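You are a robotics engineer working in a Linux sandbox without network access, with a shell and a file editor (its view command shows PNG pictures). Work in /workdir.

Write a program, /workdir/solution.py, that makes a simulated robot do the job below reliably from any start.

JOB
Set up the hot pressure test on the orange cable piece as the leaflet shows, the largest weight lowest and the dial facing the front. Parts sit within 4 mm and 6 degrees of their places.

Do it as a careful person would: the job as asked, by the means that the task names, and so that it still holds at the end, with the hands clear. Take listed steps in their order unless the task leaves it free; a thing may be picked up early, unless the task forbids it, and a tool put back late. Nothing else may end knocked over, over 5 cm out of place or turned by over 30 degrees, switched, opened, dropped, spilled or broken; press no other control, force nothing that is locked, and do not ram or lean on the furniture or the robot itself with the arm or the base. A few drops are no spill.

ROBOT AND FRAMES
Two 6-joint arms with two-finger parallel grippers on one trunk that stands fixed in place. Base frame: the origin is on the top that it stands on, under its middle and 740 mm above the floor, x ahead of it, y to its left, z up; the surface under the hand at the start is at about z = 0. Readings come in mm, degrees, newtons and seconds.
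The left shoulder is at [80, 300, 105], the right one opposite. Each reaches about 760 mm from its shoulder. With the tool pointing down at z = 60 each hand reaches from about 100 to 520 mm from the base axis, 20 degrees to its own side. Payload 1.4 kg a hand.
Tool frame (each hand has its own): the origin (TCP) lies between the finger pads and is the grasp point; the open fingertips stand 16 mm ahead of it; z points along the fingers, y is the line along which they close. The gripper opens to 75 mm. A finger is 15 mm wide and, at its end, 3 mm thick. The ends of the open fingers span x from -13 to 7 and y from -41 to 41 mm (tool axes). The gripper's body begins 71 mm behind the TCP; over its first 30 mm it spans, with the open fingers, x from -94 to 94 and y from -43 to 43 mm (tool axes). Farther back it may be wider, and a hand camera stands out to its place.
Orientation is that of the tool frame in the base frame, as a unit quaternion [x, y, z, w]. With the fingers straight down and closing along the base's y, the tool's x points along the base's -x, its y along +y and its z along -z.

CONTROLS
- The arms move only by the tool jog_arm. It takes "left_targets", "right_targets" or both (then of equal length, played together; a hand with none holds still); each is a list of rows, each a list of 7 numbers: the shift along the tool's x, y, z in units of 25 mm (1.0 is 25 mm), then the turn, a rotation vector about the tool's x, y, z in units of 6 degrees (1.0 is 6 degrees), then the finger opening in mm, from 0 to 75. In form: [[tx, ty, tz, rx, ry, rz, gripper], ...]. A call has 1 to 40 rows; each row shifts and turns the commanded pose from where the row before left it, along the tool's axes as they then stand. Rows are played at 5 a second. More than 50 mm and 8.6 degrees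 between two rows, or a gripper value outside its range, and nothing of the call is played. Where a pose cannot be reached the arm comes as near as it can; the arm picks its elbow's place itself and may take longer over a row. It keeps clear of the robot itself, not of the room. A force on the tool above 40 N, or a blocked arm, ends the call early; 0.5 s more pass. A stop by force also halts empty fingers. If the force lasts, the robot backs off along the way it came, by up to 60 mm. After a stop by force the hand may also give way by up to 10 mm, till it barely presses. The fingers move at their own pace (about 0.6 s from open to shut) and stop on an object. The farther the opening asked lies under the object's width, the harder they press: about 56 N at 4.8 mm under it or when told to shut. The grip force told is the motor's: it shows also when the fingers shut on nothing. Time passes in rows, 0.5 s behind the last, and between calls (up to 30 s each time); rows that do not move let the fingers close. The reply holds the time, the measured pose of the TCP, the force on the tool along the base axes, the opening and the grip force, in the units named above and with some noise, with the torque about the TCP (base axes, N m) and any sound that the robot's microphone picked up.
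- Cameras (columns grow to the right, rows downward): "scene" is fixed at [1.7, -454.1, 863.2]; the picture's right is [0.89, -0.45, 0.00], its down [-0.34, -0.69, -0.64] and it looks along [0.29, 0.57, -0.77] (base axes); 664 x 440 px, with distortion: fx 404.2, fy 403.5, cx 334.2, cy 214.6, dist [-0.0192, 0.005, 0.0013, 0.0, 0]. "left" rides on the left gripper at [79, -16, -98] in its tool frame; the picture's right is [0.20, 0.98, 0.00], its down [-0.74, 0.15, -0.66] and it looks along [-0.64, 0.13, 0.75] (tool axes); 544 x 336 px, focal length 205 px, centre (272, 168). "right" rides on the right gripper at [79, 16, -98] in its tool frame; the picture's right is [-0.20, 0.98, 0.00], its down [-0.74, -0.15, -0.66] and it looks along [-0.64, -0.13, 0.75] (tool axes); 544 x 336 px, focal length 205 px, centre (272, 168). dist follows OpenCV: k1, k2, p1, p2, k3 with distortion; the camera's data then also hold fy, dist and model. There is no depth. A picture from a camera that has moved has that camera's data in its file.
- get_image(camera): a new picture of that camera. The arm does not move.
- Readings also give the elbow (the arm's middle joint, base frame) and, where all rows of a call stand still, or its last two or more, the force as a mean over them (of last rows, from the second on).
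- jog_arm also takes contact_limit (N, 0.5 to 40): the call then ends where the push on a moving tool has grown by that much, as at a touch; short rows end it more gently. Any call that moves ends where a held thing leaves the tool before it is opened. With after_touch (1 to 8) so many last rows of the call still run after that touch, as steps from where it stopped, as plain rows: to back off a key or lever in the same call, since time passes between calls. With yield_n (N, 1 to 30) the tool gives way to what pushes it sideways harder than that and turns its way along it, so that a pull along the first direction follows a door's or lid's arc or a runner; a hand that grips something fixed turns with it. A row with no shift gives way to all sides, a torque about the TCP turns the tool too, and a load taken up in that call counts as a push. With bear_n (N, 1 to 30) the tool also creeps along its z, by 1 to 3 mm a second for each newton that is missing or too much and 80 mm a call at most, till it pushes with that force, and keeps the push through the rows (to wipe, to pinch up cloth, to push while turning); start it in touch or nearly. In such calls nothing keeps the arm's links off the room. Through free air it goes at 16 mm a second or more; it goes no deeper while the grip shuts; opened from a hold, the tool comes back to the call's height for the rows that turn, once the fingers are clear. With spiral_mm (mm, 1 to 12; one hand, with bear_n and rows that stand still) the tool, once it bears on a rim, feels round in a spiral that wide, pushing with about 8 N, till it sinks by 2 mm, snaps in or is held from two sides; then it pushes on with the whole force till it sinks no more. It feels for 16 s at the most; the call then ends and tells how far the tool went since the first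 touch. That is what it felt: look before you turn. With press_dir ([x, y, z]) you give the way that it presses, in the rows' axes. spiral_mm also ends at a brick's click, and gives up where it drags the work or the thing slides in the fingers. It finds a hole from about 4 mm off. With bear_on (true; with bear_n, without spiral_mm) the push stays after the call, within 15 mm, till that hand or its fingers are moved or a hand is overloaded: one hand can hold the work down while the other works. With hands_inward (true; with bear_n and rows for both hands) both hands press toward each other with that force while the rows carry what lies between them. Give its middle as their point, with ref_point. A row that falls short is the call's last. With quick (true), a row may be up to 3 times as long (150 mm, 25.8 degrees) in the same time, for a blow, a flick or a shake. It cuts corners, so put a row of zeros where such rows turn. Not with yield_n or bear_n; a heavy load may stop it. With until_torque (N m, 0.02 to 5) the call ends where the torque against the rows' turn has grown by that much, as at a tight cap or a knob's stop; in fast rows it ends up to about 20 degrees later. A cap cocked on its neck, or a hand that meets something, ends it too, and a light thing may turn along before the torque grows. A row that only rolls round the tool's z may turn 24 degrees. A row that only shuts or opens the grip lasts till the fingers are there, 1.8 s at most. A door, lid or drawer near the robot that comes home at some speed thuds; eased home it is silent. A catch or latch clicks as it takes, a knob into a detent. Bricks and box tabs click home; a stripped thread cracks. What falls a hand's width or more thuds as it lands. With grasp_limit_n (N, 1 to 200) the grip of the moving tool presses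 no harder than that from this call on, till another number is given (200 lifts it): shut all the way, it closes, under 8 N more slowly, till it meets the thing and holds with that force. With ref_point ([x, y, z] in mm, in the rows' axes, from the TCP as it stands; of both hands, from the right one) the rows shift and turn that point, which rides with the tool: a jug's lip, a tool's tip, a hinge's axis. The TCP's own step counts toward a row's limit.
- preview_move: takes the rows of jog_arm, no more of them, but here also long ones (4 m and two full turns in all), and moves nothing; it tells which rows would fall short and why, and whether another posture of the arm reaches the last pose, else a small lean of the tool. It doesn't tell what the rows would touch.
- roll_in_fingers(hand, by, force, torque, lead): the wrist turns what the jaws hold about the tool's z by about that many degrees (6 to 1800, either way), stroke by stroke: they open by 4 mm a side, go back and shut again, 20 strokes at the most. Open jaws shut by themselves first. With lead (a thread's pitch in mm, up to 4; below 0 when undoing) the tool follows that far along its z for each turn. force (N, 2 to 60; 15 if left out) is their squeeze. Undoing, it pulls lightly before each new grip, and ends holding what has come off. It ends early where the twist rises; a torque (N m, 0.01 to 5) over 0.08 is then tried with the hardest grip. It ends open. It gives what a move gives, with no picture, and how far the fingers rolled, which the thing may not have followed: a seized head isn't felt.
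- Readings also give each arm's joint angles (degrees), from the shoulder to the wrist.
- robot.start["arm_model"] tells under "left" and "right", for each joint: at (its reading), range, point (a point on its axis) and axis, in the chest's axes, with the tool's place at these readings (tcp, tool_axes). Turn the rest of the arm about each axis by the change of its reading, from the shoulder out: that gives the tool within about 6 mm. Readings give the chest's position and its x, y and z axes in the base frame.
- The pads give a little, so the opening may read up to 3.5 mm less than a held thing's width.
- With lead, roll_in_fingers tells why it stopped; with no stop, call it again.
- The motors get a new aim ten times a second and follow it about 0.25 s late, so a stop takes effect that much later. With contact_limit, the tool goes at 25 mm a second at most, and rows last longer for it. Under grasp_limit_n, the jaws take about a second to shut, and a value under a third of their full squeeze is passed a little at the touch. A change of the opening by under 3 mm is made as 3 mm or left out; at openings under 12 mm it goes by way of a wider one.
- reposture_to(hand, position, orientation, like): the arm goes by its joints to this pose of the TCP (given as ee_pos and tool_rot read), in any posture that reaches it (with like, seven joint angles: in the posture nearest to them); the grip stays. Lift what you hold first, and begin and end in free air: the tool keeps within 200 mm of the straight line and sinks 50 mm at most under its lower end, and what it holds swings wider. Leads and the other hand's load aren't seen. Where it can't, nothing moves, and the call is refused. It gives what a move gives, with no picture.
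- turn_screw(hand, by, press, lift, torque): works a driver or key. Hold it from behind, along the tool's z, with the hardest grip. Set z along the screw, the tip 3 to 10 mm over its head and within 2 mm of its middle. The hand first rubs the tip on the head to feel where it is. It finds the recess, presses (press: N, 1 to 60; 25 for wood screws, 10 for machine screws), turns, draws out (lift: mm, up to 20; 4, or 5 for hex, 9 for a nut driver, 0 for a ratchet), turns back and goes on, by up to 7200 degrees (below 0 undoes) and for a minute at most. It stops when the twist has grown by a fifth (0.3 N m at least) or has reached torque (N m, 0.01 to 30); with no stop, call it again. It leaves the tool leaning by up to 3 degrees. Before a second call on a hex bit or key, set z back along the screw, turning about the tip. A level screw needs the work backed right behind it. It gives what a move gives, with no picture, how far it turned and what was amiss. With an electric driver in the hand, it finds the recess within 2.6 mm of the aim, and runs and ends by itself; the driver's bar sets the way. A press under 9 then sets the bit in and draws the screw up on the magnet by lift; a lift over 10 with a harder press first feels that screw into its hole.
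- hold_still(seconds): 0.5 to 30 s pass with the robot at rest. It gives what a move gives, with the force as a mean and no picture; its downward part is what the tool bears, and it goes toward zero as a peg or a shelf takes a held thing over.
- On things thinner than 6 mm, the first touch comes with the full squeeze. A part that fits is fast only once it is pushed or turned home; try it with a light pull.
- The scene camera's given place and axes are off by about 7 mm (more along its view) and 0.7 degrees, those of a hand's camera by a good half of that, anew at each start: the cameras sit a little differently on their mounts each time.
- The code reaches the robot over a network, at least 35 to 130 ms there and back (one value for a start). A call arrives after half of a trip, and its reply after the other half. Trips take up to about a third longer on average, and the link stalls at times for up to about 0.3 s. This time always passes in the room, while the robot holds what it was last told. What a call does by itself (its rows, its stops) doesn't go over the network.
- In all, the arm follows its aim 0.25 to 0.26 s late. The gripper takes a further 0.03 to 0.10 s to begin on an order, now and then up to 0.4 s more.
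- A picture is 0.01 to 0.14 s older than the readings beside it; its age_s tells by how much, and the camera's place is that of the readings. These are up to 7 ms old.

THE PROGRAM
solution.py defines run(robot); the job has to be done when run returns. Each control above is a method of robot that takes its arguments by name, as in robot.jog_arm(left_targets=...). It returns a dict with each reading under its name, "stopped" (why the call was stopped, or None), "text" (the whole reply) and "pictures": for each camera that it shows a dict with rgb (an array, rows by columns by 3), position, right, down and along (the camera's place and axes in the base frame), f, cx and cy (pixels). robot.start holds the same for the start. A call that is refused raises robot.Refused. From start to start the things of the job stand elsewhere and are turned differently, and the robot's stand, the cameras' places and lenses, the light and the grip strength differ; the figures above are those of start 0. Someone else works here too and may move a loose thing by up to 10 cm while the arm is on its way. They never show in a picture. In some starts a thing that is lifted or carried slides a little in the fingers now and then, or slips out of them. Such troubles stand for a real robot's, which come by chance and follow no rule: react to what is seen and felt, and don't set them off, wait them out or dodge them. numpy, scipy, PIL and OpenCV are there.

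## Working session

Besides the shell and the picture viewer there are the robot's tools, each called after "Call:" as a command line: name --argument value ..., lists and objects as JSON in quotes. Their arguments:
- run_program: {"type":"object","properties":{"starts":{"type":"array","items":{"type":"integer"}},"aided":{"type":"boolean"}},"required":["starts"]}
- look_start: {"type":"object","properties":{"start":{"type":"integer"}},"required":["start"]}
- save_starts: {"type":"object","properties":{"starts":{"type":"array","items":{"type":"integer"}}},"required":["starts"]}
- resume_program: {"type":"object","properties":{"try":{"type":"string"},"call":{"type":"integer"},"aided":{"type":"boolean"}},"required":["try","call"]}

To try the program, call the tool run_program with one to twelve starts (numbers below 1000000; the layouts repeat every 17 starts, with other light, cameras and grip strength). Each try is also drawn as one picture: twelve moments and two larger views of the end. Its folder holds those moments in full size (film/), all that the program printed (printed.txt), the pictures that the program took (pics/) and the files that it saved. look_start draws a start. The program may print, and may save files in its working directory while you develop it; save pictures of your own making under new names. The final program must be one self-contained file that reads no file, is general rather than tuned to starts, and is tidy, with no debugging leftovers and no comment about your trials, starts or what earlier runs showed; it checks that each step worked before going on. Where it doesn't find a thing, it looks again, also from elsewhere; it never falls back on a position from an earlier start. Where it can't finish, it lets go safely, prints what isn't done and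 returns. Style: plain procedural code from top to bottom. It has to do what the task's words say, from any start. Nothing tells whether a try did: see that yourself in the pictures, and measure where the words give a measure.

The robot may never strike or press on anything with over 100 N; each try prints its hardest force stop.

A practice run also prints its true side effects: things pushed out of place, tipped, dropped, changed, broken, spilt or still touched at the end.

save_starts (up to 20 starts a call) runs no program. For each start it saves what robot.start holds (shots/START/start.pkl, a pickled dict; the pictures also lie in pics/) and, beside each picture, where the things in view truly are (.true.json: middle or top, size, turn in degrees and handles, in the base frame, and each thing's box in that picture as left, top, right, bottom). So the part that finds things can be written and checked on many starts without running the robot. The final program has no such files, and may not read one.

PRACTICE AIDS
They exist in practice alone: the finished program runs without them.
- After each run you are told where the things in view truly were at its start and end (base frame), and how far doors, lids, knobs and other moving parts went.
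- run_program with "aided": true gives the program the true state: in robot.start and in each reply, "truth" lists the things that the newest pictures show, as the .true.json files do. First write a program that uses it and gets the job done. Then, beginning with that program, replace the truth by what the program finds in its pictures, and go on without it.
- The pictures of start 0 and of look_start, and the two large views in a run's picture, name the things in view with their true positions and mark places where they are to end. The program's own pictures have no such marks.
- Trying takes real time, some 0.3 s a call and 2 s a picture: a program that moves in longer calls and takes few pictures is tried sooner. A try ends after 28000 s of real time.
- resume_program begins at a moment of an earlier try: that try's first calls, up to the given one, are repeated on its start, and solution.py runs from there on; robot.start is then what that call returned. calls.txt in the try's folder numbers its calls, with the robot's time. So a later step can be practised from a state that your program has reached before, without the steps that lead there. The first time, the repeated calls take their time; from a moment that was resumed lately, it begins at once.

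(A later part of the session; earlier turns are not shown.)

```bash
cd /workdir && sed -n 295,365p src/d_job.py; cat src/c_move.py
```

```text
        look(robot, hand)
        pose = most_like(name, pose_of(name), planned)
        trace('pick', name, 'off', step_between(planned, pose), 'to go', step_between(pose_of(hand), pose @ grasp))  # dev
        off = step_between(planned @ grasp, pose @ grasp)
        if not (final or name in present()) or np.linalg.norm(off[:3]) > 12 or np.linalg.norm(off[3:]) > 12:
            return False
        if not (final or slide(robot, hand, pose @ grasp @ shift(z=-20))) or settle(robot, hand, pose @ grasp, 1.3) > 4:
            note_setback(hand, planned @ grasp)
            return False
    return True


def pick(robot, name, hand, grasp, width):
    """Grasp a thing. False if the fingers don't get hold of it."""
    planned, opening = pose_of(name) @ grasp, opening_for(name, width, THINGS[name]['on'])
    above = backed_off(hand, planned, opening, [OTHER[hand]])
    grip(robot, hand, opening)
    if not go(robot, hand, angles_for(hand, above)):
        note_setback(hand, planned)
        return False
    if approach(robot, name, hand, grasp):
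        in_hand = inverse(pose_of(hand)) @ pose_of(name)
        grip(robot, hand, 0)
        trace('gap', ARMS[hand]['gap'], width)  # dev
        if width - 5 < ARMS[hand]['gap'] < width + 2.5:
            attach(name, hand, in_hand, [1.2, 1.5, 1.2, 2, 3, 2], np.eye(4))
            ARMS[hand]['hold'] = ARMS[hand]['gap']
            return True
        grip(robot, hand, min(max(opening, ARMS[hand]['gap'] + 10), 75))
        note_setback(hand, planned)
        THINGS[name]['lost'] = True
    slide(robot, hand, above)
    return False


def holds(robot, name, hand):
    """Whether the thing is still in the fingers. If it has just slipped out, note where to look for it."""
    if THINGS[name]['on'] != hand:
        return False
    if ARMS[hand]['gap'] < ARMS[hand]['hold'] - 2:
        grip(robot, hand, 0)
        loosen(name, stray_spread(name))
        ARMS[hand]['hold'] = ARMS[hand]['gap']
        if name in RODS and 3.5 < ARMS[hand]['gap'] < 8.5:
            print(f'The {name} has slid down to its spigot.')
            tips = carry(inverse(pose_of(name)) @ pose_of(hand), [[-7, 0, 15], [6, 0, 15]])
            displace(name, shift(z=tips[:, 2].min() - 138))
    if ARMS[hand]['gap'] > 3.5:
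        return True
    print(f'The {name} slipped out of the fingers.')
    pose, seat = pose_of(name), seat_of(name)
    if np.hypot(*(pose - seat)[:2, 3]) < 6:
        put(name, 'base', inverse(pose_of('base')) @ frame(seat[:3, 3], pose[:3, :3]), [1.5, 1.5, 3, 2, 2, 5])
        THINGS[name]['misses'] = 2
    else:
        lies = np.vstack([turn('z', np.arange(360)) @ lie for lie in LIES[name][name == 'yoke':]])
        lie = lies[np.linalg.norm(step_between(pose, lies)[:, 3:], axis=1).argmin()]
        put(name, None, frame(pose[:3, 3] * [1, 1, 0]) @ lie, lying_spread(name))
    THINGS[name]['lost'] = ROOM['dropped'] = True
    slide(robot, hand, backed_off(hand, pose_of(hand), 0, [name]))
    grip(robot, hand, 75 if clearance(hand, ARMS[hand]['q'][None], 75, [name])[0] > 10 else 20)
    look(robot, hand)
    return False


def let_go(robot, name, hand, on, pose, spread):
    """Ease the push, open the fingers, draw the hand back and see where the thing has stayed."""
    follow(robot, hand, [ARMS[hand]['q']], free=False)
    grip(robot, hand, opening_for(name, ARMS[hand]['gap'] + 1, on))
    pose = inverse(pose_of(on)) @ pose
    attach(name, on, pose, spread, frame(pose[:3, 3]))


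# ---------------------------------------------------------------- keeping clear

OTHER = {'left': 'right', 'right': 'left'}
SKIN = {name: np.vstack([outline(shape, np.array(eye), 12)[0] for eye in ([900, 0, 900], [0, 900, 900])])
        for name, shape in SHAPES.items()}
TUCKED = np.array([0, -22, 90, 84, 0, 0.])
MIDDLE = np.array([200, 0, 0])
# The rest has two pegs, at either end.
BULK = dict(SHAPES, rest=SHAPES['rest'] + [post(x, 12, 34, 9, WOOD) for x in (-90, -20, 20, 90)])
# The room round its feet and its pole that the robot will not enter.
KEEP_OFF = [[post(-20, 0, 900, 36, ROBOT), post(-20, 0, 105, 52, ROBOT)]] + [
    [cylinder([60, y, 0], [60, y, 135], 62, ROBOT), cylinder([60, y, 0], [60, y, 180], 50, ROBOT),
     box((24, 96), (y - 108, y + 108), (0, 58), ROBOT)] for y in (-300, 300)]


def hand_balls(hand, gap):
    """Balls (x, y, z, radius) that make up a hand, in its tool frame."""
    balls = []
    for z in (16.5, 11, 5, *range(-3, -68, -9)):
        far, near, thick = (np.interp(-z, -FINGER[:, 0], FINGER[:, k]) for k in (1, 2, 3))
        balls += [[x, side * (gap / 2 + y), z, 0] for x in np.linspace(far, near, int((near - far) / 12) + 2)
                  for side in (-1, 1) for y in (0, np.interp(x, [far, near], [min(thick, 14), thick]))]
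    wide = max(gap / 2 + 12, 36)
    balls += [[x, y, -82, 19] for x in np.linspace(-80, -6, 6) for y in np.linspace(-wide, wide, 6)]
    balls += [[-44, 0, z, 37] for z in (-115, -140, -165)]
    lens = camera_seat(hand)[:3] @ [0, 0, -12, 1]
    return np.array(balls + [[*p, 10] for p in np.linspace([-12, 0, -112], lens, 9)] + [[*lens, 22]])


def spine(hand, q):
    """Points along an arm from its elbow to its fingers, for each set of joint angles. The last five are the hand's."""
    frames = [arm_foot(hand) @ f for f in links(q)]
    at = [f[..., None, :3, 3] for f in frames[1:]]
    share = np.arange(4)[:, None] / 4
    between = [a + share * (b - a) for a, b in zip(at, at[1:])]
    return np.concatenate([wrist_motor(frames)[..., None, :], *between, at[-1]], -2)


def clearance(hand, q, gap, ignore=(), floor=0):
    """How far an arm and its load stay from all else, for each set of joint angles. Fingertips may go lower."""
    balls = hand_balls(hand, gap)
    tips = np.flatnonzero(balls[:, 2] > 10)
    for name in set(borne_by(hand)) - set(ignore):
        points = carry(inverse(pose_of(hand)) @ pose_of(name), SKIN[name])
        balls = np.vstack([balls, np.c_[points, np.zeros(len(points))]])
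    points = np.concatenate([carry(true_tool(hand, q), balls[:, :3]), spine(hand, q)[:, :-5]], 1)
    points[:, tips, 2] += 6
    # The leaflet leans back, so there is more room higher up.
    inward = unit((MIDDLE - points) * [1, 1, 0]) * np.minimum(points[..., 2:] / 2.2, 45)
    space = np.maximum(ROOM['space'][cells_of(points)], ROOM['space'][cells_of(points + inward)])
    gaps = np.minimum(points[..., 2] - floor, space + 10)
    obstacles = [(BULK[name], pose_of(name)) for name in THINGS
                 if name not in ignore and THINGS[name]['on'] != hand]
    obstacles += [(shape, np.eye(4)) for shape in KEEP_OFF]
    if OTHER[hand] not in ignore:
        obstacles += [(arm_shape(OTHER[hand]), np.eye(4)), (hand_shape(75), pose_of(OTHER[hand]))]
    low, high = points.min(1), points.max(1)
    for shape, pose in obstacles:
        ends = carry(pose, corners(shape))
        start, end = ends.min(0) - 65, ends.max(0) + 65
        rows = np.flatnonzero(((high > start) & (low < end)).all(1))
        row, column = np.nonzero(((points[rows] > start) & (points[rows] < end)).all(2))
        near = rows[row], column
        local = carry(inverse(pose), points[near])
        gaps[near] = np.min([gaps[near]] + [distance(solid, local) for solid in shape], 0)
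    return (gaps - np.r_[balls[:, 3], np.full(9, 42)]).min(1)


def arm_gap(hand, q):
    """How far an arm stays from the other one, for each set of joint angles."""
    other = spine(OTHER[hand], ARMS[OTHER[hand]]['q'])
    return np.linalg.norm(spine(hand, q)[:, :, None] - other, axis=3).min((1, 2)) - 100


def joint_line(hand, start, end, pace):
    """Joint angles from start (left out) to end, so that the hand goes by pace mm at most."""
    travel = np.linalg.norm(np.diff(spine(hand, np.linspace(start, end, 5)), axis=0), axis=2).sum(0).max()
    count = int(max(travel, 3 * np.abs(end - start)[3:].sum()) / pace) + 1
    return np.linspace(start, end, count + 1)[1:]


def raised(hand, q):
    """This posture, and some with the hand higher up and nearer to the arm's foot."""
    inward = -turn('z', q[0])[:3, 0]
    steps = np.array([up * np.array([0, 0, 1]) + back * inward for up in (45, 100, 170) for back in (0, 70, 150)])
    options = np.clip(joint_angles(frame(steps) @ links(q)[-1]), LOWEST + 3, HIGHEST - 3)
    return [q, *options[np.isfinite(options).all(1)]]


def route(hand, goal, floor=0):
    """Joint angles at the corners of the clearest short way to the goal, or None."""
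    start, gap = ARMS[hand]['q'], ARMS[hand]['gap']
    here, there = clearance(hand, np.array([start, goal]), gap, floor=floor)
    least = min(here - 1, there - 1, 8)
    if there < -3 or arm_gap(hand, goal[None])[0] < 20:
        return None

    def cost(a, b):
        room = clearance(hand, joint_line(hand, a, b, 14), gap, floor=floor)
        return np.sum(1 + (40 / np.maximum(room, 2)) ** 3 + 2000 * (room < 0)) if room.min() > least else np.inf

    firsts = [(q, cost(start, q) if k else 0) for k, q in enumerate(raised(hand, start))]
    lasts = [(q, cost(q, goal) if k else 0) for k, q in enumerate(raised(hand, goal))]
    options = [(there + back, len(joint_line(hand, a, b, 14)), a, b) for a, there in firsts for b, back in lasts]
    best, way = np.inf, None
    for ends, length, a, b in sorted(options, key=lambda option: option[0] + option[1]):
        if ends + 1.5 * length < best:
            total = ends + cost(a, b)
            if total < best:
                best, way = total, [a, b, goal]
    return way


# ---------------------------------------------------------------- moving

# For friction each joint trails its command: by LEAD times the way it has gone, and by PLAY at most.
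LEAD = np.array([.6, 1.5, .9, .6, .7, .8])
PLAY = np.array([.2, .5, .45, .42, .4, .2])
ROW_UNITS = np.array([25, 25, 25, 6, 6, 6])


def jog(robot, hand, commands):
    """Send commanded poses as rows. False if the robot stopped on the way or a row fell short."""
    arm = ARMS[hand]
    for first in range(0, len(commands), 40):
        chain = np.array([arm['command'], *commands[first:first + 40]])
        steps = step_between(np.eye(4), inverse(chain[:-1]) @ chain[1:]) / ROW_UNITS
        reply = robot.jog_arm(**{hand + '_targets': np.c_[steps, np.full(len(steps), arm['opening'])].tolist()})
        take_readings(reply)
        arm['command'] = chain[-1]
        if reply['stopped'] or 'out of reach' in reply['text']:
            print(f'The {hand} arm stopped:', reply['stopped'] or 'out of reach')
            arm.update(command=arm['reading'], doubt=1)
            return False
        if 'leant on' in reply['text']:
            print(f'The {hand} arm has brushed against something.')
            return False
    return True


def follow(robot, hand, path, free=True):
    """Go through these joint angles, leading each joint by its play. In free air, learn from where it ends."""
    arm = ARMS[hand]
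    lead, aims = np.zeros(6), []
    for before, q in zip([arm['q'], *path], path):
        lead = np.clip(lead + LEAD * (q - before), -PLAY, PLAY)
        aims.append(q + lead)
    commands = [arm['command']]
    for pose in arm_foot(hand) @ links(np.array(aims))[-1]:
        commands += list(straight(commands[-1], pose, 45, 8))
    if not jog(robot, hand, commands[1:] + commands[-1:]):
        return False
    if free:
        off = np.linalg.norm(step_between(arm_foot(hand) @ links(path[-1])[-1], arm['reading'])[:3])
        if off > 6 and np.linalg.norm(arm['force']) > 10:
            print(f'The {hand} arm has met something.')
            return False
        if arm['force'][2] > 5:
            return True
        doubt = arm.get('doubt', 0.3)
        error = np.clip(arm['q'] - path[-1], -2, 2)
        arm.update(command=arm_foot(hand) @ links(aims[-1] + doubt * error)[-1], doubt=max(0.3, 0.6 * doubt))
    return True


def grip(robot, hand, opening):
    opening = float(np.clip(opening, 0, 75))
    if opening == 0 or opening != ARMS[hand]['opening']:
        ARMS[hand]['opening'] = opening
        jog(robot, hand, [ARMS[hand]['command']] * 4)


def slide(robot, hand, tool, pace=8, free=True):
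    """Move the tool on a straight line, as far as the joints allow."""
    path = angles_for(hand, straight(pose_of(hand), tool, pace, pace / 3))
    able = np.append(joint_room(path) > -2.5, False).argmin()
    return able > 0 and follow(robot, hand, np.clip(path[:able], LOWEST, HIGHEST), free) and able == len(path)


def settle(robot, hand, tool, tolerance, point=(0, 0, 0)):
    """Correct until this point of the tool is within tolerance of its aim. Gives the miss; height counts for less."""
    def miss():
        return np.linalg.norm((carry(tool, [point]) - carry(pose_of(hand), [point])) * [1, 1, 0.5])

    for attempt in range(9):
        if miss() < tolerance + 0.25 * max(attempt - 3, 0) or (attempt and ARMS[hand]['force'][2] > 5):
            break
        if not slide(robot, hand, tool):
            return np.inf
    return miss()


def travel(robot, hand, goal, floor=0):
    """Take an arm to these joint angles by a clear way."""
    way = route(hand, goal, floor)
    if way is None:
        return False
    path = np.vstack([joint_line(hand, a, b, 22) for a, b in zip([ARMS[hand]['q'], *way], way)])
    return follow(robot, hand, path)


def make_room(robot, hand, postures, floor=0):
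    """Fold the other arm away if it stands near these postures of this one."""
    other = OTHER[hand]
    needed = spine(hand, postures).reshape(-1, 3)
    options = np.vstack([ARMS[other]['q'], TUCKED + np.outer(np.arange(-100, 101, 20), [1, 0, 0, 0, 0, 0])])
    apart = np.linalg.norm(spine(other, options)[:, :, None] - needed, axis=3).min((1, 2))
    if apart[0] > 240:
        return
    merit = np.minimum(apart, 380) - 0.3 * np.abs(options[:, 0])
    merit -= 6 * np.maximum(60 - clearance(other, options, ARMS[other]['gap'], [hand], floor), 0)
    for k in np.argsort(-merit)[:4]:
        if k == 0 or travel(robot, other, options[k], floor):
            return


def go(robot, hand, goal, floor=0):
    if not joint_room(goal) > -1:
        return False
    make_room(robot, hand, np.linspace(ARMS[hand]['q'], goal, 6), floor)
    return travel(robot, hand, goal, floor)


def rise(robot, hand):
    """Lift a hand straight up from its first pose, leaning it no more than its wrist needs."""
    start, swing = ARMS[hand]['reading'], ARMS[hand]['q'][0]
    leans = turn('z', swing) @ turn('y', -np.arange(45)) @ turn('z', -swing)
    path = []
    for up in np.arange(8, 232 - start[2, 3], 8):
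        options = joint_angles(inverse(arm_foot(hand)) @ frame(start[:3, 3] + [0, 0, up], (leans @ start)[:, :3, :3]))
        path.append(options[np.argmax(joint_room(options) > 1.5)])
    follow(robot, hand, path)


# ---------------------------------------------------------------- looking

def look(robot, hand):
    """Take a picture with this hand and learn from it."""
    picture = robot.get_image(camera=hand)['pictures'][hand]
    note_tool(hand, camera_reading(picture) @ inverse(ARMS[hand]['seat']))
    return interpret(hand, picture['rgb'])


def viewpoints(hand, random, count=1200):
    """Joint angles of random postures that hold the camera over the top."""
    swing, out, up, lean, aside, roll = random.uniform([-125, 120, 140, -5, -45, -100], [125, 470, 340, 65, 45, 100],
                                                       (count, 6)).T
    tools = turn('z', swing) @ shift(out, 0, up) @ turn('y', -lean) @ turn('x', aside) @ DOWN @ turn('z', roll)
    q = joint_angles(tools)
    return q[joint_room(q) > 3]


def view_gains(hand, q, interest):
    """How much of the interesting ground the camera would show, beside its own fingers."""
    cells = interest[::4, ::4] > 0.01
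    seen = carry(inverse(true_tool(hand, q) @ camera_seat(hand)), GRID[::4, ::4][cells])
    across, along = np.moveaxis(seen[..., :2] / np.maximum(seen[..., 2:], 1), -1, 0)
    shown = ramp(np.abs(across), 1.25, 0.85) * ramp(along, -0.78, -0.52) * (along < -0.05) * (seen[..., 2] > 50)
    return (shown * ramp(np.linalg.norm(seen, axis=2), 560, 400)) @ interest[::4, ::4][cells]


def explore(robot, wanted, interest, views):
    """Look from one new place after another, over the ground of most interest, until the wanted things are known."""
    random = np.random.default_rng(int(ROOM['looks'].sum()))
    for _ in range(views):
        if set(wanted) <= set(present()):
            break
        floor = 0 if set(NAMES) <= set(THINGS) else 80 if set(RODS) <= set(THINGS) else 165
        ground = interest * ROOM['unseen'] * (1 + 30 * ROOM['leads']) * ramp(ROOM['space'], -250, 0)
        options = []
        for hand in SIDE:
            q = viewpoints(hand, random)
            gains = view_gains(hand, q, ground / ground.max()) / (1 + np.abs(q - ARMS[hand]['q']).sum(1) / 500)
            gains *= clearance(hand, q, ARMS[hand]['gap'], [OTHER[hand]], floor) > 45
            options += [(gains[k], hand, q[k]) for k in np.argsort(-gains)[:3] if gains[k] > 0]
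        for _, hand, q in sorted(options, key=lambda option: -option[0]):
            if go(robot, hand, q, floor):
                look(robot, hand)
                break
    return set(wanted) <= set(present())


def watch(robot, hand, spot, liking):
    """Bring this hand's camera to a clear view of a spot. liking rates the directions of sight."""
    other = OTHER[hand]
    q = viewpoints(hand, np.random.default_rng(int(ROOM['looks'].sum())), 12000)
    cameras = true_tool(hand, q) @ camera_seat(hand)
    seen = carry(inverse(cameras), spot + np.array([[0, 0, 0], [0, 0, 30], [0, 0, -15]]))
    across, along = (seen[:, 0, :2] / np.maximum(seen[:, 0, 2:], 1)).T
    gains = (np.abs(across) < 0.8) * (along > -0.55) * (along < -0.15) * liking(unit(spot - cameras[:, :3, 3]))
    gains /= np.maximum(np.linalg.norm(seen[:, 0], axis=1), 220) ** 2
    best = np.argsort(-gains)[:min(np.count_nonzero(gains), 150)]
    for k in best[clearance(hand, q[best], ARMS[hand]['gap']) > 50] if len(best) else ():
        back = inverse(cameras[k])
        robot_parts = [(hand_shape(ARMS[other]['gap']), back @ pose_of(other), 5), (FRAMEWORK + arm_shape(other), back, 8)]
        if (cast(robot_parts, seen[k])[0] > 1).all() and travel(robot, hand, q[k]):
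            trace('watch', seen[k, 0], unit(spot - cameras[k, :3, 3]))  # dev
            return True
    return False


def second_view(robot, hand, spot):
    """Have the other hand see this spot from above and from the side of this hand's view."""
    first = unit((spot - camera_of(hand)[:3, 3]) * [1, 1, 0])
    return watch(robot, OTHER[hand], spot,
                 lambda sight: ramp(-sight[:, 2], 0.15, 0.4) * (1.1 - (sight @ first) ** 2) * (1 - sight[:, 2] ** 4))


def inspect(robot, name, hand):
    """Nothing guides the cable lengthwise, nor the gauge's turn in its bush: look at that twice from above."""
    loosen(name, [0, 3, 0, 0, 0, 0] if name == 'cable' else [0, 0, 0, 0, 0, 10])
    middle, sightings = pose_of(name) @ shift(z=21 * (name == 'gauge')), 0

    def liking(sight):
        along, facing = (sight @ middle[:3, :2]).T
        telling = ramp(np.abs(along), 0.7, 0.1) if name == 'cable' else ramp(facing, -0.7, 0.3)
        return telling * ramp(-sight[:, 2], 0.2, 0.8) * ramp(sight @ last, 1, 0.85)

    for eye in (hand, OTHER[hand]) * 2:
        last = unit(middle[:3, 3] - camera_of(eye)[:3, 3])
        if sightings < 2 and watch(robot, eye, middle[:3, 3], liking):
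            sightings += bool(look(robot, eye)['seen'][name])
    THINGS[name]['lost'] |= not sightings
```

```bash
cd /workdir && cat src/a_geom.py; cat wrap.py; cat ed.py
```

```text
"""Set up the hot pressure test rig: rods, cable, yoke, three weights, bridge and dial gauge.

The wrist cameras fit the outlines of the parts. One Kalman filter holds the places of all things
together with the errors of both arms and cameras. Units are mm and degrees; poses are 4 x 4 matrices,
and most functions also take stacks of them.
"""
from functools import cache

import cv2
import numpy as np
from scipy.ndimage import distance_transform_edt
from scipy.spatial import ConvexHull
from scipy.spatial.transform import Rotation


# ---------------------------------------------------------------- poses

def unit(v):
    return v / (np.linalg.norm(v, axis=-1, keepdims=True) + 1e-12)


def frame(position, rotation=np.eye(3)):
    position = np.asarray(position, float)
    pose = np.zeros(np.broadcast_shapes(position.shape[:-1], rotation.shape[:-2]) + (4, 4))
    pose[..., :3, :3], pose[..., :3, 3], pose[..., 3, 3] = rotation, position, 1
    return pose


def shift(x=0, y=0, z=0):
    return frame(np.stack(np.broadcast_arrays(x, y, z), -1))


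def turn(axis, degrees):
    angle = np.radians(degrees)
    i, j = {'x': (1, 2), 'y': (2, 0), 'z': (0, 1)}[axis]
    pose = np.tile(np.eye(4), np.shape(angle) + (1, 1))
    pose[..., i, i] = pose[..., j, j] = np.cos(angle)
    pose[..., j, i], pose[..., i, j] = np.sin(angle), -np.sin(angle)
    return pose


def inverse(pose):
    back = np.swapaxes(pose[..., :3, :3], -1, -2)
    return frame(-(back @ pose[..., :3, 3:])[..., 0], back)


def carry(pose, points):
    return np.asarray(points) @ np.swapaxes(pose[..., :3, :3], -1, -2) + pose[..., None, :3, 3]


def moved(pose, step):
    """The pose shifted by step[:3] and turned by step[3:] about its own origin, in its parent's axes."""
    step = np.asarray(step, float)
    spin = Rotation.from_rotvec(np.radians(step[..., 3:]).reshape(-1, 3)).as_matrix()
    return frame(pose[..., :3, 3] + step[..., :3], spin.reshape(step.shape[:-1] + (3, 3)) @ pose[..., :3, :3])


def step_between(start, end):
    spin = end[..., :3, :3] @ np.swapaxes(start[..., :3, :3], -1, -2)
    angles = np.degrees(Rotation.from_matrix(spin.reshape(-1, 3, 3)).as_rotvec())
    return np.concatenate([end[..., :3, 3] - start[..., :3, 3], angles.reshape(spin.shape[:-1])], -1)


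def nudge(step):
    return moved(np.eye(4), step)


def straight(start, end, pace=12, spin=4):
    """Poses on the straight way from start (left out) to end."""
    step = step_between(start, end)
    count = int(max(np.linalg.norm(step[:3]) / pace, np.linalg.norm(step[3:]) / spin)) + 1
    return moved(start, np.outer(np.arange(1, count + 1) / count, step))


# ---------------------------------------------------------------- shapes

TABLE, BLUE, RED, ORANGE, BRASS, WOOD, STEEL, PALE, DARK, MIRROR, ROBOT = range(11)
BOX_EDGES = [(0, 1), (2, 3), (4, 5), (6, 7), (0, 2), (1, 3), (4, 6), (5, 7), (0, 4), (1, 5), (2, 6), (3, 7)]


def hull(corners, colour, edges=()):
    corners = np.array(corners, float)
    return dict(planes=np.unique(ConvexHull(corners).equations.round(6), axis=0), corners=corners, colour=colour,
                lines=[corners[list(edge)] for edge in edges])


def box(xs, ys, zs, colour):
    return hull([[x, y, z] for x in xs for y in ys for z in zs], colour, BOX_EDGES)


def cylinder(start, end, radius, colour, bore=0, rims=(0, 1)):
    start, end = np.array(start, float), np.array(end, float)
    w = unit(end - start)
    u = unit(np.cross(w, [0.36, 0.48, 0.8]))
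    axes = np.array([u, np.cross(w, u), w])
    angles = np.arange(12) * np.pi / 6
    ring = radius * np.c_[np.cos(angles), np.sin(angles)] @ axes[:2]
    return dict(start=start, length=np.linalg.norm(end - start), axes=axes, radius=radius, bore=bore, rims=rims,
                colour=colour, corners=np.vstack([start + ring, end + ring]))


def post(x, low, high, radius, colour, bore=0, rims=(0, 1)):
    return cylinder([x, 0, low], [x, 0, high], radius, colour, bore, rims)


def vee_half(side):
    section = ((0, 12), (16, 12), (16, 43), (13, 43), (0, 30))
    edges = [(2, 3), (4, 5), (6, 7), (2, 4), (3, 5), (6, 8), (7, 9)]
    return hull([[side * x, y, z] for x, z in section for y in (-28, 28)], STEEL, edges)


ROD = [post(0, 0, 137, 6, STEEL), post(0, 137, 153, 4, STEEL, rims=(1,))]
SHAPES = {
    'base': [box((-85, 85), (-50, 50), (3, 12), BLUE), vee_half(-1), vee_half(1),
             post(-55, 12, 41.3, 12.8, BLUE, 6.6), post(55, 12, 41.3, 12.8, BLUE, 6.6)],
    'holder': [box((-90, 90), (-35, 35), (0, 48), WOOD)],
    'rest': [box((-115, 115), (-40, 40), (0, 12), WOOD)],
    'bridge': [box((-70, 70), (-12, 12), (0, 12), RED), post(0, 12, 22, 8.5, BRASS, 5),
               post(-55, 11.9, 12.1, 5.2, MIRROR, rims=(1,)), post(55, 11.9, 12.1, 5.2, MIRROR, rims=(1,))],
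    'cable': [cylinder([-50, 0, 0], [50, 0, 0], 11, ORANGE), cylinder([-50.1, 0, 0], [50.1, 0, 0], 9.5, STEEL)],
    'yoke': [post(-55, 4.3, 33.7, 10.9, BRASS, 7), post(55, 4.3, 33.7, 10.9, BRASS, 7),
             box((-45.6, 45.6), (-11.4, 11.4), (12, 24), STEEL), post(0, 24, 74.3, 4.9, STEEL),
             box((-14, 14), (-0.5, 0.5), (0, 12), DARK)],
    'large weight': [post(0, 0, 12, 26, BRASS, 5.8)],
    'medium weight': [post(0, 0, 9.5, 21, BRASS, 5.8)],
    'small weight': [post(0, 0, 8, 16, BRASS, 5.8)],
    'gauge': [cylinder([0, -10, 21], [0, -5, 21], 26.5, DARK), cylinder([0, -10.1, 21], [0, -9, 21], 24, PALE),
              cylinder([0, -5, 21], [0, 9.9, 21], 25.4, MIRROR, rims=()),
              cylinder([0, 9.8, 21], [0, 10, 21], 25.5, PALE, rims=(1,)),
              post(0, -14, -4, 7, STEEL), post(0, -37, -14, 4, STEEL), post(0, -54, -37, 1.75, STEEL),
              post(0, 46, 54, 3.5, STEEL)],
    'outer rod': ROD,
    'inner rod': ROD,
}
NAMES = list(SHAPES)
FIXTURES = ('base', 'holder', 'rest')
RODS = ('outer rod', 'inner rod')
WEIGHTS = ('large weight', 'medium weight', 'small weight')

# One finger in sections along the tool's z: z, far x, near x and thickness.
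FINGER = np.array([[16.5, -7, 6.5, 2.5], [-10.7, -20, 6.5, 7.2], [-47, -56, 6.5, 22.5], [-66, -94, 6.5, 26]])
HAND_BODY = [box((-90, 10), (-62, 62), (-96, -62), ROBOT), post(-44, -190, -96, 32, ROBOT)]
FRAMEWORK = [post(-20, 0, 900, 30, ROBOT), post(-20, 0, 100, 46, ROBOT), box((-75, 35), (-55, 55), (0, 6), ROBOT)] + [
    cylinder([60, y, 0], [60, y, top], radius, ROBOT) for y in (-300, 300) for radius, top in ((56, 45), (42, 150))]


def hand_shape(gap):
    return HAND_BODY + [
        hull([[x, side * (gap / 2 + y), z] for z, far, near, thick in FINGER[k:k + 2]
              for x in (far, near) for y in (0, thick)], ROBOT) for side in (-1, 1) for k in range(3)]


def distance(solid, points):
    """Roughly how far the points lie outside the solid; below 0 inside."""
    if 'planes' in solid:
        return (points @ solid['planes'][:, :3].T + solid['planes'][:, 3]).max(-1)
    local = (points - solid['start']) @ solid['axes'].T
    return np.maximum(np.hypot(local[..., 0], local[..., 1]) - solid['radius'],
                      np.abs(local[..., 2] - solid['length'] / 2) - solid['length'] / 2)


def entry(solid, eye, rays, grow):
    """The t at which eye + t * ray enters the solid, or infinity."""
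    with np.errstate(all='ignore'):
        if 'planes' in solid:
            planes = solid['planes']
            slope = rays @ planes[:, :3].T
            t = (grow - planes[:, :3] @ eye - planes[:, 3]) / slope
            near, far = np.where(slope < 0, t, -np.inf).max(1), np.where(slope >= 0, t, np.inf).min(1)
        else:
            e, d = solid['axes'] @ (eye - solid['start']), rays @ solid['axes'].T
            a, b = d[:, 0] ** 2 + d[:, 1] ** 2, d[:, :2] @ e[:2]
            root = np.sqrt(b * b - a * (e[:2] @ e[:2] - (solid['radius'] + grow) ** 2))
            foot, top = (-grow - e[2]) / d[:, 2], (solid['length'] + grow - e[2]) / d[:, 2]
            near = np.maximum((-b - root) / a, np.minimum(foot, top))
            far = np.minimum((root - b) / a, np.maximum(foot, top))
        return np.where((near < far) & (near > 0), near, np.inf)


def outline(shape, eye, spacing):
    """Points on the edges, rims and flanks of a shape as seen from eye, their directions and their solids."""
    points, directions, ends = [], [], []
    for solid in shape:
        lines = list(solid.get('lines', ()))
        if solid.get('rims'):
            u, v, w = solid['axes']
            for radius in filter(None, (solid['radius'], solid['bore'])):
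                angles = np.linspace(0, 2 * np.pi, max(int(6.3 * radius / spacing), 10), endpoint=False)[:, None]
                for rim in solid['rims']:
                    points.append(solid['start'] + rim * solid['length'] * w
                                  + radius * (np.cos(angles) * u + np.sin(angles) * v))
                    directions.append(np.cos(angles) * v - np.sin(angles) * u)
            x, y, _ = solid['axes'] @ (eye - solid['start'])
            for side in (-1, 1):
                angle = np.arctan2(y, x) + side * np.arccos(min(solid['radius'] / (np.hypot(x, y) + 1e-9), 1))
                foot = solid['start'] + solid['radius'] * (np.cos(angle) * u + np.sin(angle) * v)
                lines.append((foot, foot + solid['length'] * w))
        for a, b in lines:
            count = int(np.linalg.norm(b - a) / spacing + 0.5)
            points.append(a + np.outer((np.arange(count) + 0.5) / max(count, 1), b - a))
            directions.append(np.tile(unit(b - a), (count, 1)))
        ends.append(sum(map(len, points)))
    return np.vstack(points), np.vstack(directions), np.searchsorted(ends, np.arange(ends[-1]), 'right')


def corners(shape):
    return np.vstack([solid['corners'] for solid in shape])


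# ---------------------------------------------------------------- the arms

SIDE = {'left': 1, 'right': -1}
LOWEST = np.array([-148, -88, 2, -88, -88, -118.])
HIGHEST = np.array([148, 118, 175, 88, 88, 118.])
FLANGE = turn('y', 90) @ shift(44, 0, 166.3)
DOWN = turn('y', 180)


def arm_foot(hand):
    return shift(60, 300 * SIDE[hand])


def links(q):
    """Frames of shoulder, elbow, wrist, hand and tool over the arm's foot, for joint angles q."""
    shoulder = turn('z', q[..., 0]) @ shift(20, 0, 105) @ turn('y', q[..., 1])
    elbow = shoulder @ shift(z=264) @ turn('y', q[..., 2] - 90)
    wrist = elbow @ shift(245, 0, 60) @ turn('y', q[..., 3])
    hand = wrist @ shift(74) @ turn('z', q[..., 4])
    return shoulder, elbow, wrist, hand, hand @ turn('x', q[..., 5]) @ FLANGE


def wrist_motor(frames):
    """The middle of the motor that stands out sideways from the wrist."""
    return frames[3][..., :3, :] @ [0, 0, 60, 1]


def joint_angles(tool):
    """Joint angles for a tool pose over the arm's foot; NaN where it is out of reach."""
    hand = tool @ inverse(FLANGE)
    x, y, z = np.moveaxis(hand[..., :3, 3], -1, 0)
    swing = np.degrees(np.arctan2(y, x))
    local = turn('z', -swing) @ hand
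    yaw = np.degrees(np.arcsin(np.clip(local[..., 1, 0], -1, 1)))
    pitch = np.arctan2(-local[..., 2, 0], local[..., 0, 0])
    roll = np.degrees(np.arctan2(-local[..., 1, 2], local[..., 1, 1]))
    out, up = np.hypot(x, y) - 20 - 74 * np.cos(pitch), z - 105 + 74 * np.sin(pitch)
    upper, lower = 264, np.hypot(245, 60)
    with np.errstate(invalid='ignore'):
        bend = np.arccos((out ** 2 + up ** 2 - upper ** 2 - lower ** 2) / (2 * upper * lower))
    lift = np.degrees(np.arctan2(out, up) - np.arctan2(lower * np.sin(bend), upper + lower * np.cos(bend)))
    elbow = np.degrees(bend + np.arctan2(60, 245))
    return np.stack([swing, lift, elbow, np.degrees(pitch) + 90 - lift - elbow, yaw, roll], -1)


def joint_room(q):
    return np.nan_to_num(np.minimum(q - LOWEST, HIGHEST - q).min(-1), nan=-99)


def gravity_torques(q):
    frames = links(q)
    at = [f[..., :3, 3] for f in frames]
    masses = [(1.3, (at[0] + at[1]) / 2), (1.0, (at[1] + at[2]) / 2), (0.45, (at[2] + at[3]) / 2),
              (1.1, 0.72 * at[3] + 0.28 * at[4])]
    torques = np.zeros(np.shape(q))
    for k, axis in enumerate((1, 1, 1, 2)):
        moment = sum(mass * (centre - at[k]) for mass, centre in masses[k:]) * 9.81e-3
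        torques[..., k + 1] = moment[..., 0] * frames[k][..., 1, axis] - moment[..., 1] * frames[k][..., 0, axis]
    return torques


# ---------------------------------------------------------------- the filter

# Each arm's errors: foot, joint zeros, sag per N m, what wanders with the posture, and the camera's seat.
FOOT, ZERO, SAG, WANDER, SEAT = (slice(k, k + 6) for k in range(0, 30, 6))
ARM_SPREAD = np.array([7, 7, 4, .7, .7, .7] + [1.5] * 6 + [0, .15, .25, .5, .5, 0]
                      + [.7, .7, .7, .17, .17, .17] + [3, 3, 5, .3, .3, .3])
SLOT = {'left': slice(0, 30), 'right': slice(30, 60)}
SLOT.update({name: slice(60 + 6 * k, 66 + 6 * k) for k, name in enumerate(NAMES)})
MEAN = np.zeros(60 + 6 * len(NAMES))
COVARIANCE = np.zeros((len(MEAN), len(MEAN)))
ARMS = {}
THINGS = {}


def true_tool(hand, q, state=MEAN):
    errors = state[..., SLOT[hand]]
    bent = q + errors[..., ZERO] + errors[..., SAG] * gravity_torques(q)
    return arm_foot(hand) @ nudge(errors[..., FOOT]) @ links(bent)[-1] @ nudge(errors[..., WANDER])


def angles_for(hand, tool):
    """The joint readings at which the tool truly has this pose."""
    errors = MEAN[SLOT[hand]]
    q = joint_angles(inverse(arm_foot(hand) @ nudge(errors[FOOT])) @ tool @ inverse(nudge(errors[WANDER])))
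    q = q - errors[ZERO]
    return q - errors[SAG] * gravity_torques(q - errors[SAG] * gravity_torques(q))


def pose_of(name, state=MEAN):
    """Where a hand or a thing is. Each thing is kept relative to what bears it."""
    if name is None:
        return np.eye(4)
    if name in ARMS:
        return true_tool(name, ARMS[name]['q'], state)
    thing = THINGS[name]
    return pose_of(thing['on'], state) @ moved(thing['pose'], state[..., SLOT[name]])


def camera_seat(hand, state=MEAN):
    return ARMS[hand]['seat'] @ nudge(state[..., SLOT[hand]][..., SEAT])


def camera_of(hand, state=MEAN):
    return pose_of(hand, state) @ camera_seat(hand, state)


def put(name, on, pose, spread):
    """Start anew with a thing at this pose on its bearer, with this uncertainty."""
    THINGS.setdefault(name, {}).update(on=on, pose=pose, lost=False, sightings=0, misses=0)
    MEAN[SLOT[name]] = COVARIANCE[SLOT[name]] = COVARIANCE[:, SLOT[name]] = 0
    loosen(name, spread)


def loosen(name, spread):
    COVARIANCE[SLOT[name], SLOT[name]] += np.diag(np.square(spread, dtype=float))


def linearised(pose_function):
    """A pose as the filter expects it, and how it changes with each entry of the state."""
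    poses = pose_function(MEAN + np.vstack([np.zeros(len(MEAN)), 0.01 * np.eye(len(MEAN))]))
    return poses[0], step_between(poses[0], poses[1:]).T / 0.01


def absorb(slopes, information, pull, floor):
    """Kalman update by a measured pose, trusted no further than the spread floor."""
    cap = np.linalg.inv(np.eye(6) + information @ floor)
    information, pull = cap @ information, cap @ pull
    cross = COVARIANCE @ slopes.T
    gain = cross @ np.linalg.inv(np.eye(6) + information @ slopes @ cross)
    MEAN[:] += gain @ pull
    COVARIANCE[:] -= gain @ information @ cross.T
    COVARIANCE[:] = (COVARIANCE + COVARIANCE.T) / 2


def note_tool(hand, tool):
    """Note an arm's reading. What was learnt in one posture fades with the way gone since."""
    arm = ARMS[hand]
    q = joint_angles(inverse(arm_foot(hand)) @ tool)
    keep = np.exp(-np.linalg.norm(q - arm.get('q', q)) / 90)
    index = np.arange(len(MEAN))[SLOT[hand]][WANDER]
    MEAN[index] *= keep
    COVARIANCE[index] *= keep
    COVARIANCE[:, index] *= keep
    COVARIANCE[index, index] += (1 - keep ** 2) * ARM_SPREAD[WANDER] ** 2
    arm.update(q=q, reading=tool)


def take_readings(reply):
    for hand, arm in ARMS.items():
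        note_tool(hand, frame(reply[hand + '_ee_pos'], Rotation.from_quat(reply[hand + '_tool_rot']).as_matrix()))
        arm.update(gap=reply[hand + '_finger_gap'], force=np.array(reply[hand + '_wrist_force']))


def camera_reading(picture):
    axes = np.array([picture['right'], picture['down'], picture['along']]).T
    return frame(picture['position'], Rotation.from_matrix(axes).as_matrix())


def arm_shape(hand):
    """The links of an arm as it stands, in the base frame."""
    frames = [arm_foot(hand) @ f for f in links(ARMS[hand]['q'])]
    shoulder, elbow, wrist, root, _ = (f[:3, 3] for f in frames)
    parts = [(shoulder, elbow, 50), (elbow, wrist, 50), (wrist, root, 42), (root, wrist_motor(frames), 34),
             (root, camera_of(hand)[:3, 3], 25)]
    return [cylinder(a - 25 * unit(b - a), b + 28 * unit(b - a), radius, ROBOT) for a, b, radius in parts]


# ================================================================ dev wrapper
import pickle, time, traceback
np.set_printoptions(precision=1, suppress=True, linewidth=200)
LOG = []; NCALL = [0]; T0 = time.time(); TRUTH = {}; TRACE = open('trace.txt', 'w'); _print = print
def print(*a):
    _print(*a); trace('PRINT', *a)
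def trace(*a):
    _print('[%d %.0fs]' % (NCALL[0], time.process_time()), *[round(float(x), 2) if isinstance(x, (float, np.floating)) else x for x in a], flush=True, file=TRACE)
def state():
    return pickle.dumps(dict(MEAN=MEAN, COVARIANCE=COVARIANCE.astype(np.float64), ARMS=ARMS, THINGS=THINGS, SOCKETS=SOCKETS, ROOM={k: (v.astype(np.float16) if isinstance(v, np.ndarray) else v) for k, v in ROOM.items()}))
class Logged:
    def __init__(s, r): s.r = r; s.start = r.start; s.Refused = r.Refused
    def __getattr__(s, n):
        f = getattr(s.r, n)
        def g(**k):
            r = f(**k); NCALL[0] += 1
            LOG.append((n, k, dict(r), NCALL[0]))
            return r
        return g
_run, _interpret = run, interpret
STATES = []
def interpret(hand, rgb):
    import zlib
    STATES.append((NCALL[0], hand, zlib.compress(state(), 1)))
    p = _interpret(hand, rgb)
    if DEBUG: trace('   look', len(STATES) - 1, hand[0], ' '.join('%s%s%.0f/%d' % (n[:3], {True: '+', False: '-', None: '?'}[v], 100 * p['fits'][n]['score'], p['fits'][n]['count']) for n, v in p['seen'].items() if n in p['fits'] and (v is not None or p['fits'][n]['count'] > 14)))
    return p
DEBUG = True
def run(robot):
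    try:
        _run(Logged(robot))
    except Exception:
        print(traceback.format_exc())
    finally:
        trace('end')
        pickle.dump(dict(start=dict(robot.start), log=LOG, states=STATES, final=state()), open('log.pkl', 'wb'))
import glob
def rep(old,new,count=1):
    hit=[f for f in glob.glob('/workdir/src/?_*.py') if old in open(f).read()]
    assert len(hit)==1,(len(hit),old[:70])
    s=open(hit[0]).read();assert count==0 or s.count(old)==count,(s.count(old),old[:70]);open(hit[0],'w').write(s.replace(old,new))
def func(name,new):
    import re
    for f in glob.glob('/workdir/src/?_*.py'):
        s=open(f).read();m=re.search(r'^def '+name+r'\(.*?(?=\n\n\n|\n*\Z)',s,re.S|re.M)
        if m: open(f,'w').write(s[:m.start()]+new.strip('\n')+s[m.end():] if new.strip() else s[:m.start()]+s[m.end():].lstrip('\n'));return
    raise KeyError(name)
```

```bash
cd /workdir && tail -25 runs/025_start109/trace.txt | cut -c1-260; ls runs | tail -14; grep -c "strayed gauge" runs/02[2-5]*/trace.txt | grep -v ':0'; grep "strayed gauge" runs/02[2-5]*/trace.txt | cut -c1-200
```

```text
[398 135s]    lag [ 0.1 -2.   1.6] [1.3 0.4 0.3]
[399 136s]    look 111 r bas+83/140 hol+98/23 res+98/31 bri+91/64 cab+78/67 yok+88/83 lar+95/32 gau+55/44 inn+84/47
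[400 137s]    look 112 l res+89/32 bri+76/283 yok+75/77 lar+87/18 med+84/17 sma+87/29 gau+56/228 out+75/21 inn+61/84
[400 137s] down [ 1.6 -0.5  1.3 -0.8 -0.3  0.3] [1.3 0.4 0.3]
[404 138s]       arm doubted left [0.  0.  0.  0.1]
[404 141s]    look 113 l res-3/47 bri-4/168 yok-13/57 med?7/22 sma?2/16 gau-12/208 inn-25/72
[405 142s] watch [-64.5 -72.5 218.1] [ 0.  -0.5 -0.9]
[406 142s]    look 114 l bas+81/97 bri+56/148 cab+96/45 yok+83/23 lar+89/41 res+99/124 gau+95/53
[407 143s] watch [126.5 -90.1 199. ] [ 0.8  0.4 -0.5]
[408 143s]    look 115 r bas+76/67 res+98/110 bri+93/122 yok+91/65 lar+98/18 gau+77/123 inn+83/41
[408 143s] seated? gauge [ 0.3  0.4 -0.2  0.  -1.6  1.8]
[408 143s] seated? gauge [ 0.3  0.4 -0.2  0.  -1.6  1.8]
[411 145s]       strayed gauge [0. 0. 0.] 24.33 12.42 0.85
[411 145s]    look 116 r bas+74/185 hol+92/86 res+97/107 bri+93/98 cab+77/67 yok+86/125 lar+96/40 sma+98/16 gau+85/50 out+87/45 inn+81/31
[413 146s] seated? outer rod [ 0.6  0.6 -2.1  0.1  0.5 -0.1]
[413 146s] seated? inner rod [ 0.1 -0.2 -2.4  0.1  0.6  0. ]
[413 146s] seated? cable [-0.8 -0.  -0.4  0.4  0.2 -0.3]
[413 146s] seated? yoke [ 1.2 -0.  -0.4  0.3  0.2 -0.1]
[413 146s] seated? large weight [ 1.7 -0.2 -0.1  0.3  1.   0. ]
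[413 146s] seated? medium weight [ 1.   0.1 -0.6 -0.1  1.2  0. ]
[413 146s] seated? small weight [ 0.3  0.2  0.  -0.3  0.6 -0.1]
[413 146s] seated? bridge [ 1.6  0.3  0.3  0.1 -0.9 -0.1]
[413 146s] seated? gauge [ 0.2  0.4  0.5 -0.3 -0.8 16.1]
[413 146s] PRINT Not done: gauge not in place.
[413 146s] end
024_start98
024_start99
025_start104
025_start105
025_start106
025_start107
025_start108
025_start109
025_start110
025_start111
025_start112
025_start113
025_start114
025_start115
runs/022_start81/trace.txt:2
runs/022_start82/trace.txt:2
runs/022_start83/trace.txt:1
runs/022_start84/trace.txt:2
runs/022_start85/trace.txt:1
runs/022_start86/trace.txt:1
runs/022_start87/trace.txt:1
runs/022_start88/trace.txt:6
runs/022_start90/trace.txt:1
runs/022_start91/trace.txt:5
runs/024_start100/trace.txt:1
runs/024_start102/trace.txt:7
runs/024_start103/trace.txt:1
runs/024_start92/trace.txt:6
runs/024_start93/trace.txt:1
runs/024_start94/trace.txt:1
runs/024_start98/trace.txt:3
runs/024_start99/trace.txt:4
runs/025_start105/trace.txt:1
runs/025_start106/trace.txt:2
runs/025_start107/trace.txt:4
runs/025_start108/trace.txt:1
runs/025_start109/trace.txt:6
runs/025_start110/trace.txt:2
runs/025_start115/trace.txt:2
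runs/022_start81/trace.txt:[18 14s]       strayed gauge [0. 0. 0.] 54.88 21.87 0.9
runs/022_start81/trace.txt:[249 117s]       strayed gauge [0. 0. 0.] 25.67 -18.56 0.86
runs/022_start82/trace.txt:[94 30s]       strayed gauge [-18.2   0.   31.5] 22.01 5.05 0.7
runs/022_start82/trace.txt:[309 76s]       strayed gauge [18.2  0.  31.5] 49.92 28.92 0.77
runs/022_start83/trace.txt:[384 142s]       strayed gauge [-0. -0.  0.] 25.83 1.65 0.69
runs/022_start84/trace.txt:[136 53s]       strayed gauge [0. 0. 0.] 26.23 -5.95 0.79
runs/022_start84/trace.txt:[321 107s]       strayed gauge [0. 0. 0.] 57.81 23.35 0.67
runs/022_start85/trace.txt:[58 30s]       strayed gauge [0. 0. 0.] 55.57 42.28 0.75
runs/022_start86/trace.txt:[300 88s]       strayed gauge [-0.  0.  0.] 21.62 5.14 0.72
runs/022_start87/trace.txt:[158 60s]       strayed gauge [0. 0. 0.] 31.78 17.76 0.7
runs/022_start88/trace.txt:[383 157s]       strayed gauge [0. 0. 0.] 51.37 28.98 0.69
runs/022_start88/trace.txt:[400 164s]       strayed gauge [-0. -0.  0.] 32.49 6.11 0.63
runs/022_start88/trace.txt:[410 177s]       strayed gauge [0. 0. 0.] 21.34 -18.37 0.57
runs/022_start88/trace.txt:[483 228s]       strayed gauge [-0. -0.  0.] 16.48 1.63 0.65
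runs/022_start88/trace.txt:[529 266s]       strayed gauge [-0.  0.  0.] 22.15 2.39 0.86
runs/022_start88/trace.txt:[573 298s]       strayed gauge [-0.  0.  0.] 20.92 -3.02 0.72
runs/022_start90/trace.txt:[471 126s]       strayed gauge [0. 0. 0.] 18.35 -16.59 0.57
runs/022_start91/trace.txt:[205 68s]       strayed gauge [15.6  0.   6.9] 37.6 22.18 0.78
runs/022_start91/trace.txt:[222 72s]       strayed gauge [8.5 0.  1.8] 42.69 25.48 0.74
runs/022_start91/trace.txt:[332 106s]       strayed gauge [-15.6   0.    6.9] 55.91 -5.37 0.66
runs/022_start91/trace.txt:[349 115s]       strayed gauge [-0. -0.  0.] 29.63 15.53 0.86
runs/022_start91/trace.txt:[372 125s]       strayed gauge [0. 0. 0.] 60.96 43.66 0.83
runs/024_start100/trace.txt:[19 16s]       strayed gauge [0. 0. 0.] 58.8 43.89 0.86
runs/024_start102/trace.txt:[140 53s]       strayed gauge [0. 0. 0.] 17.89 -7.38 0.73
runs/024_start102/trace.txt:[274 87s]       strayed gauge [0. 0. 0.] 46.24 30.36 0.72
runs/024_start102/trace.txt:[319 100s]       strayed gauge [-15.6   0.    6.9] 12.19 3.59 0.72
runs/024_start102/trace.txt:[323 105s]       strayed gauge [15.6  0.   6.9] 27.54 13.75 0.79
runs/024_start102/trace.txt:[372 123s]       strayed gauge [-1.6 -3.9 -1.2] 76.25 54.57 0.72
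runs/024_start102/trace.txt:[374 124s]       strayed gauge [0. 0. 0.] 17.28 -21.43 0.63
runs/024_start102/trace.txt:[378 127s]       strayed gauge [0. 0. 0.] 55.25 19.3 0.64
runs/024_start103/trace.txt:[328 100s]       strayed gauge [-0.  0.  0.] 23.39 0.55 0.94
runs/024_start92/trace.txt:[2 3s]       strayed gauge [15.6  0.   6.9] 56.3 34.04 0.95
runs/024_start92/trace.txt:[6 5s]       strayed gauge [-8.5  0.   1.8] 54.4 38.77 0.74
runs/024_start92/trace.txt:[27 19s]       strayed gauge [-8.5  0.   1.8] 44.17 25.62 0.67
runs/024_start92/trace.txt:[254 92s]       strayed gauge [0. 0. 0.] 40.44 14.24 0.72
runs/024_start92/trace.txt:[318 120s]       strayed gauge [-0. -0.  0.] 37.6 9.27 0.97
runs/024_start92/trace.txt:[328 125s]       strayed gauge [-0.  0.  0.] 24.78 4.63 0.96
runs/024_start93/trace.txt:[301 82s]       strayed gauge [-0. -0.  0.] 37.65 22.27 0.73
runs/024_start94/trace.txt:[10 9s]       strayed gauge [0. 0. 0.] 45.1 -25.51 0.99
runs/024_start98/trace.txt:[200 80s]       strayed gauge [0. 0. 0.] 15.51 5.12 0.76
runs/024_start98/trace.txt:[203 82s]       strayed gauge [0. 0. 0.] 26.97 6.89 0.86
runs/024_start98/trace.txt:[335 120s]       strayed gauge [-0. -0.  0.] 24.56 11.72 0.65
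runs/024_start99/trace.txt:[121 52s]       strayed gauge [8.5 0.  1.8] 53.79 18.09 0.82
runs/024_start99/trace.txt:[129 57s]       strayed gauge [15.6  0.   6.9] 11.65 -4.48 0.58
runs/024_start99/trace.txt:[143 65s]       strayed gauge [-20.    0.   14.5] 69.06 8.12 0.85
runs/024_start99/trace.txt:[352 133s]       strayed gauge [-0. -0.  0.] 12.66 -5.84 0.73
runs/025_start105/trace.txt:[428 149s]       strayed gauge [ 0. -0.  0.] 7.66 -7.2 0.59
runs/025_start106/trace.txt:[64 26s]       strayed gauge [-20.9   0.   23.2] 40.42 19.45 0.86
runs/025_start106/trace.txt:[130 46s]       strayed gauge [20.9  0.  23.2] 45.49 -6.4 0.74
runs/025_start107/trace.txt:[473 140s]       strayed gauge [0. 0. 0.] 104.08 13.21 0.7
runs/025_start107/trace.txt:[484 142s]       strayed gauge [ 0. -0.  0.] 26.35 -0.45 0.66
runs/025_start107/trace.txt:[508 149s]       strayed gauge [ 0. -0.  0.] 10.75 -28.54 0.54
runs/025_start107/trace.txt:[542 161s]       strayed gauge [0. 0. 0.] 17.02 1.4 0.62
runs/025_start108/trace.txt:[299 81s]       strayed gauge [-0.  0.  0.] 27.85 -7.08 0.73
runs/025_start109/trace.txt:[47 22s]       strayed gauge [ 4.4  0.  41.5] 45.78 22.9 0.83
runs/025_start109/trace.txt:[70 29s]       strayed gauge [-4.4  0.  41.5] 39.57 3.71 0.9
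runs/025_start109/trace.txt:[246 85s]       strayed gauge [8.5 0.  1.8] 60.18 39.15 0.77
runs/025_start109/trace.txt:[290 100s]       strayed gauge [-8.5  0.   1.8] 37.89 15.1 0.72
runs/025_start109/trace.txt:[384 132s]       strayed gauge [ 0. -0.  0.] 20.72 -24.39 0.8
runs/025_start109/trace.txt:[411 145s]       strayed gauge [0. 0. 0.] 24.33 12.42 0.85
runs/025_start110/trace.txt:[19 15s]       strayed gauge [0. 0. 0.] 60.54 33.57 0.74
runs/025_start110/trace.txt:[295 84s]       strayed gauge [-0. -0.  0.] 37.89 13.09 0.9
runs/025_start115/trace.txt:[187 70s]       strayed gauge [0. 0. 0.] 17.65 1.2 0.82
runs/025_start115/trace.txt:[194 73s]       strayed gauge [8.5 0.  1.8] 29.59 9.33 0.82
```

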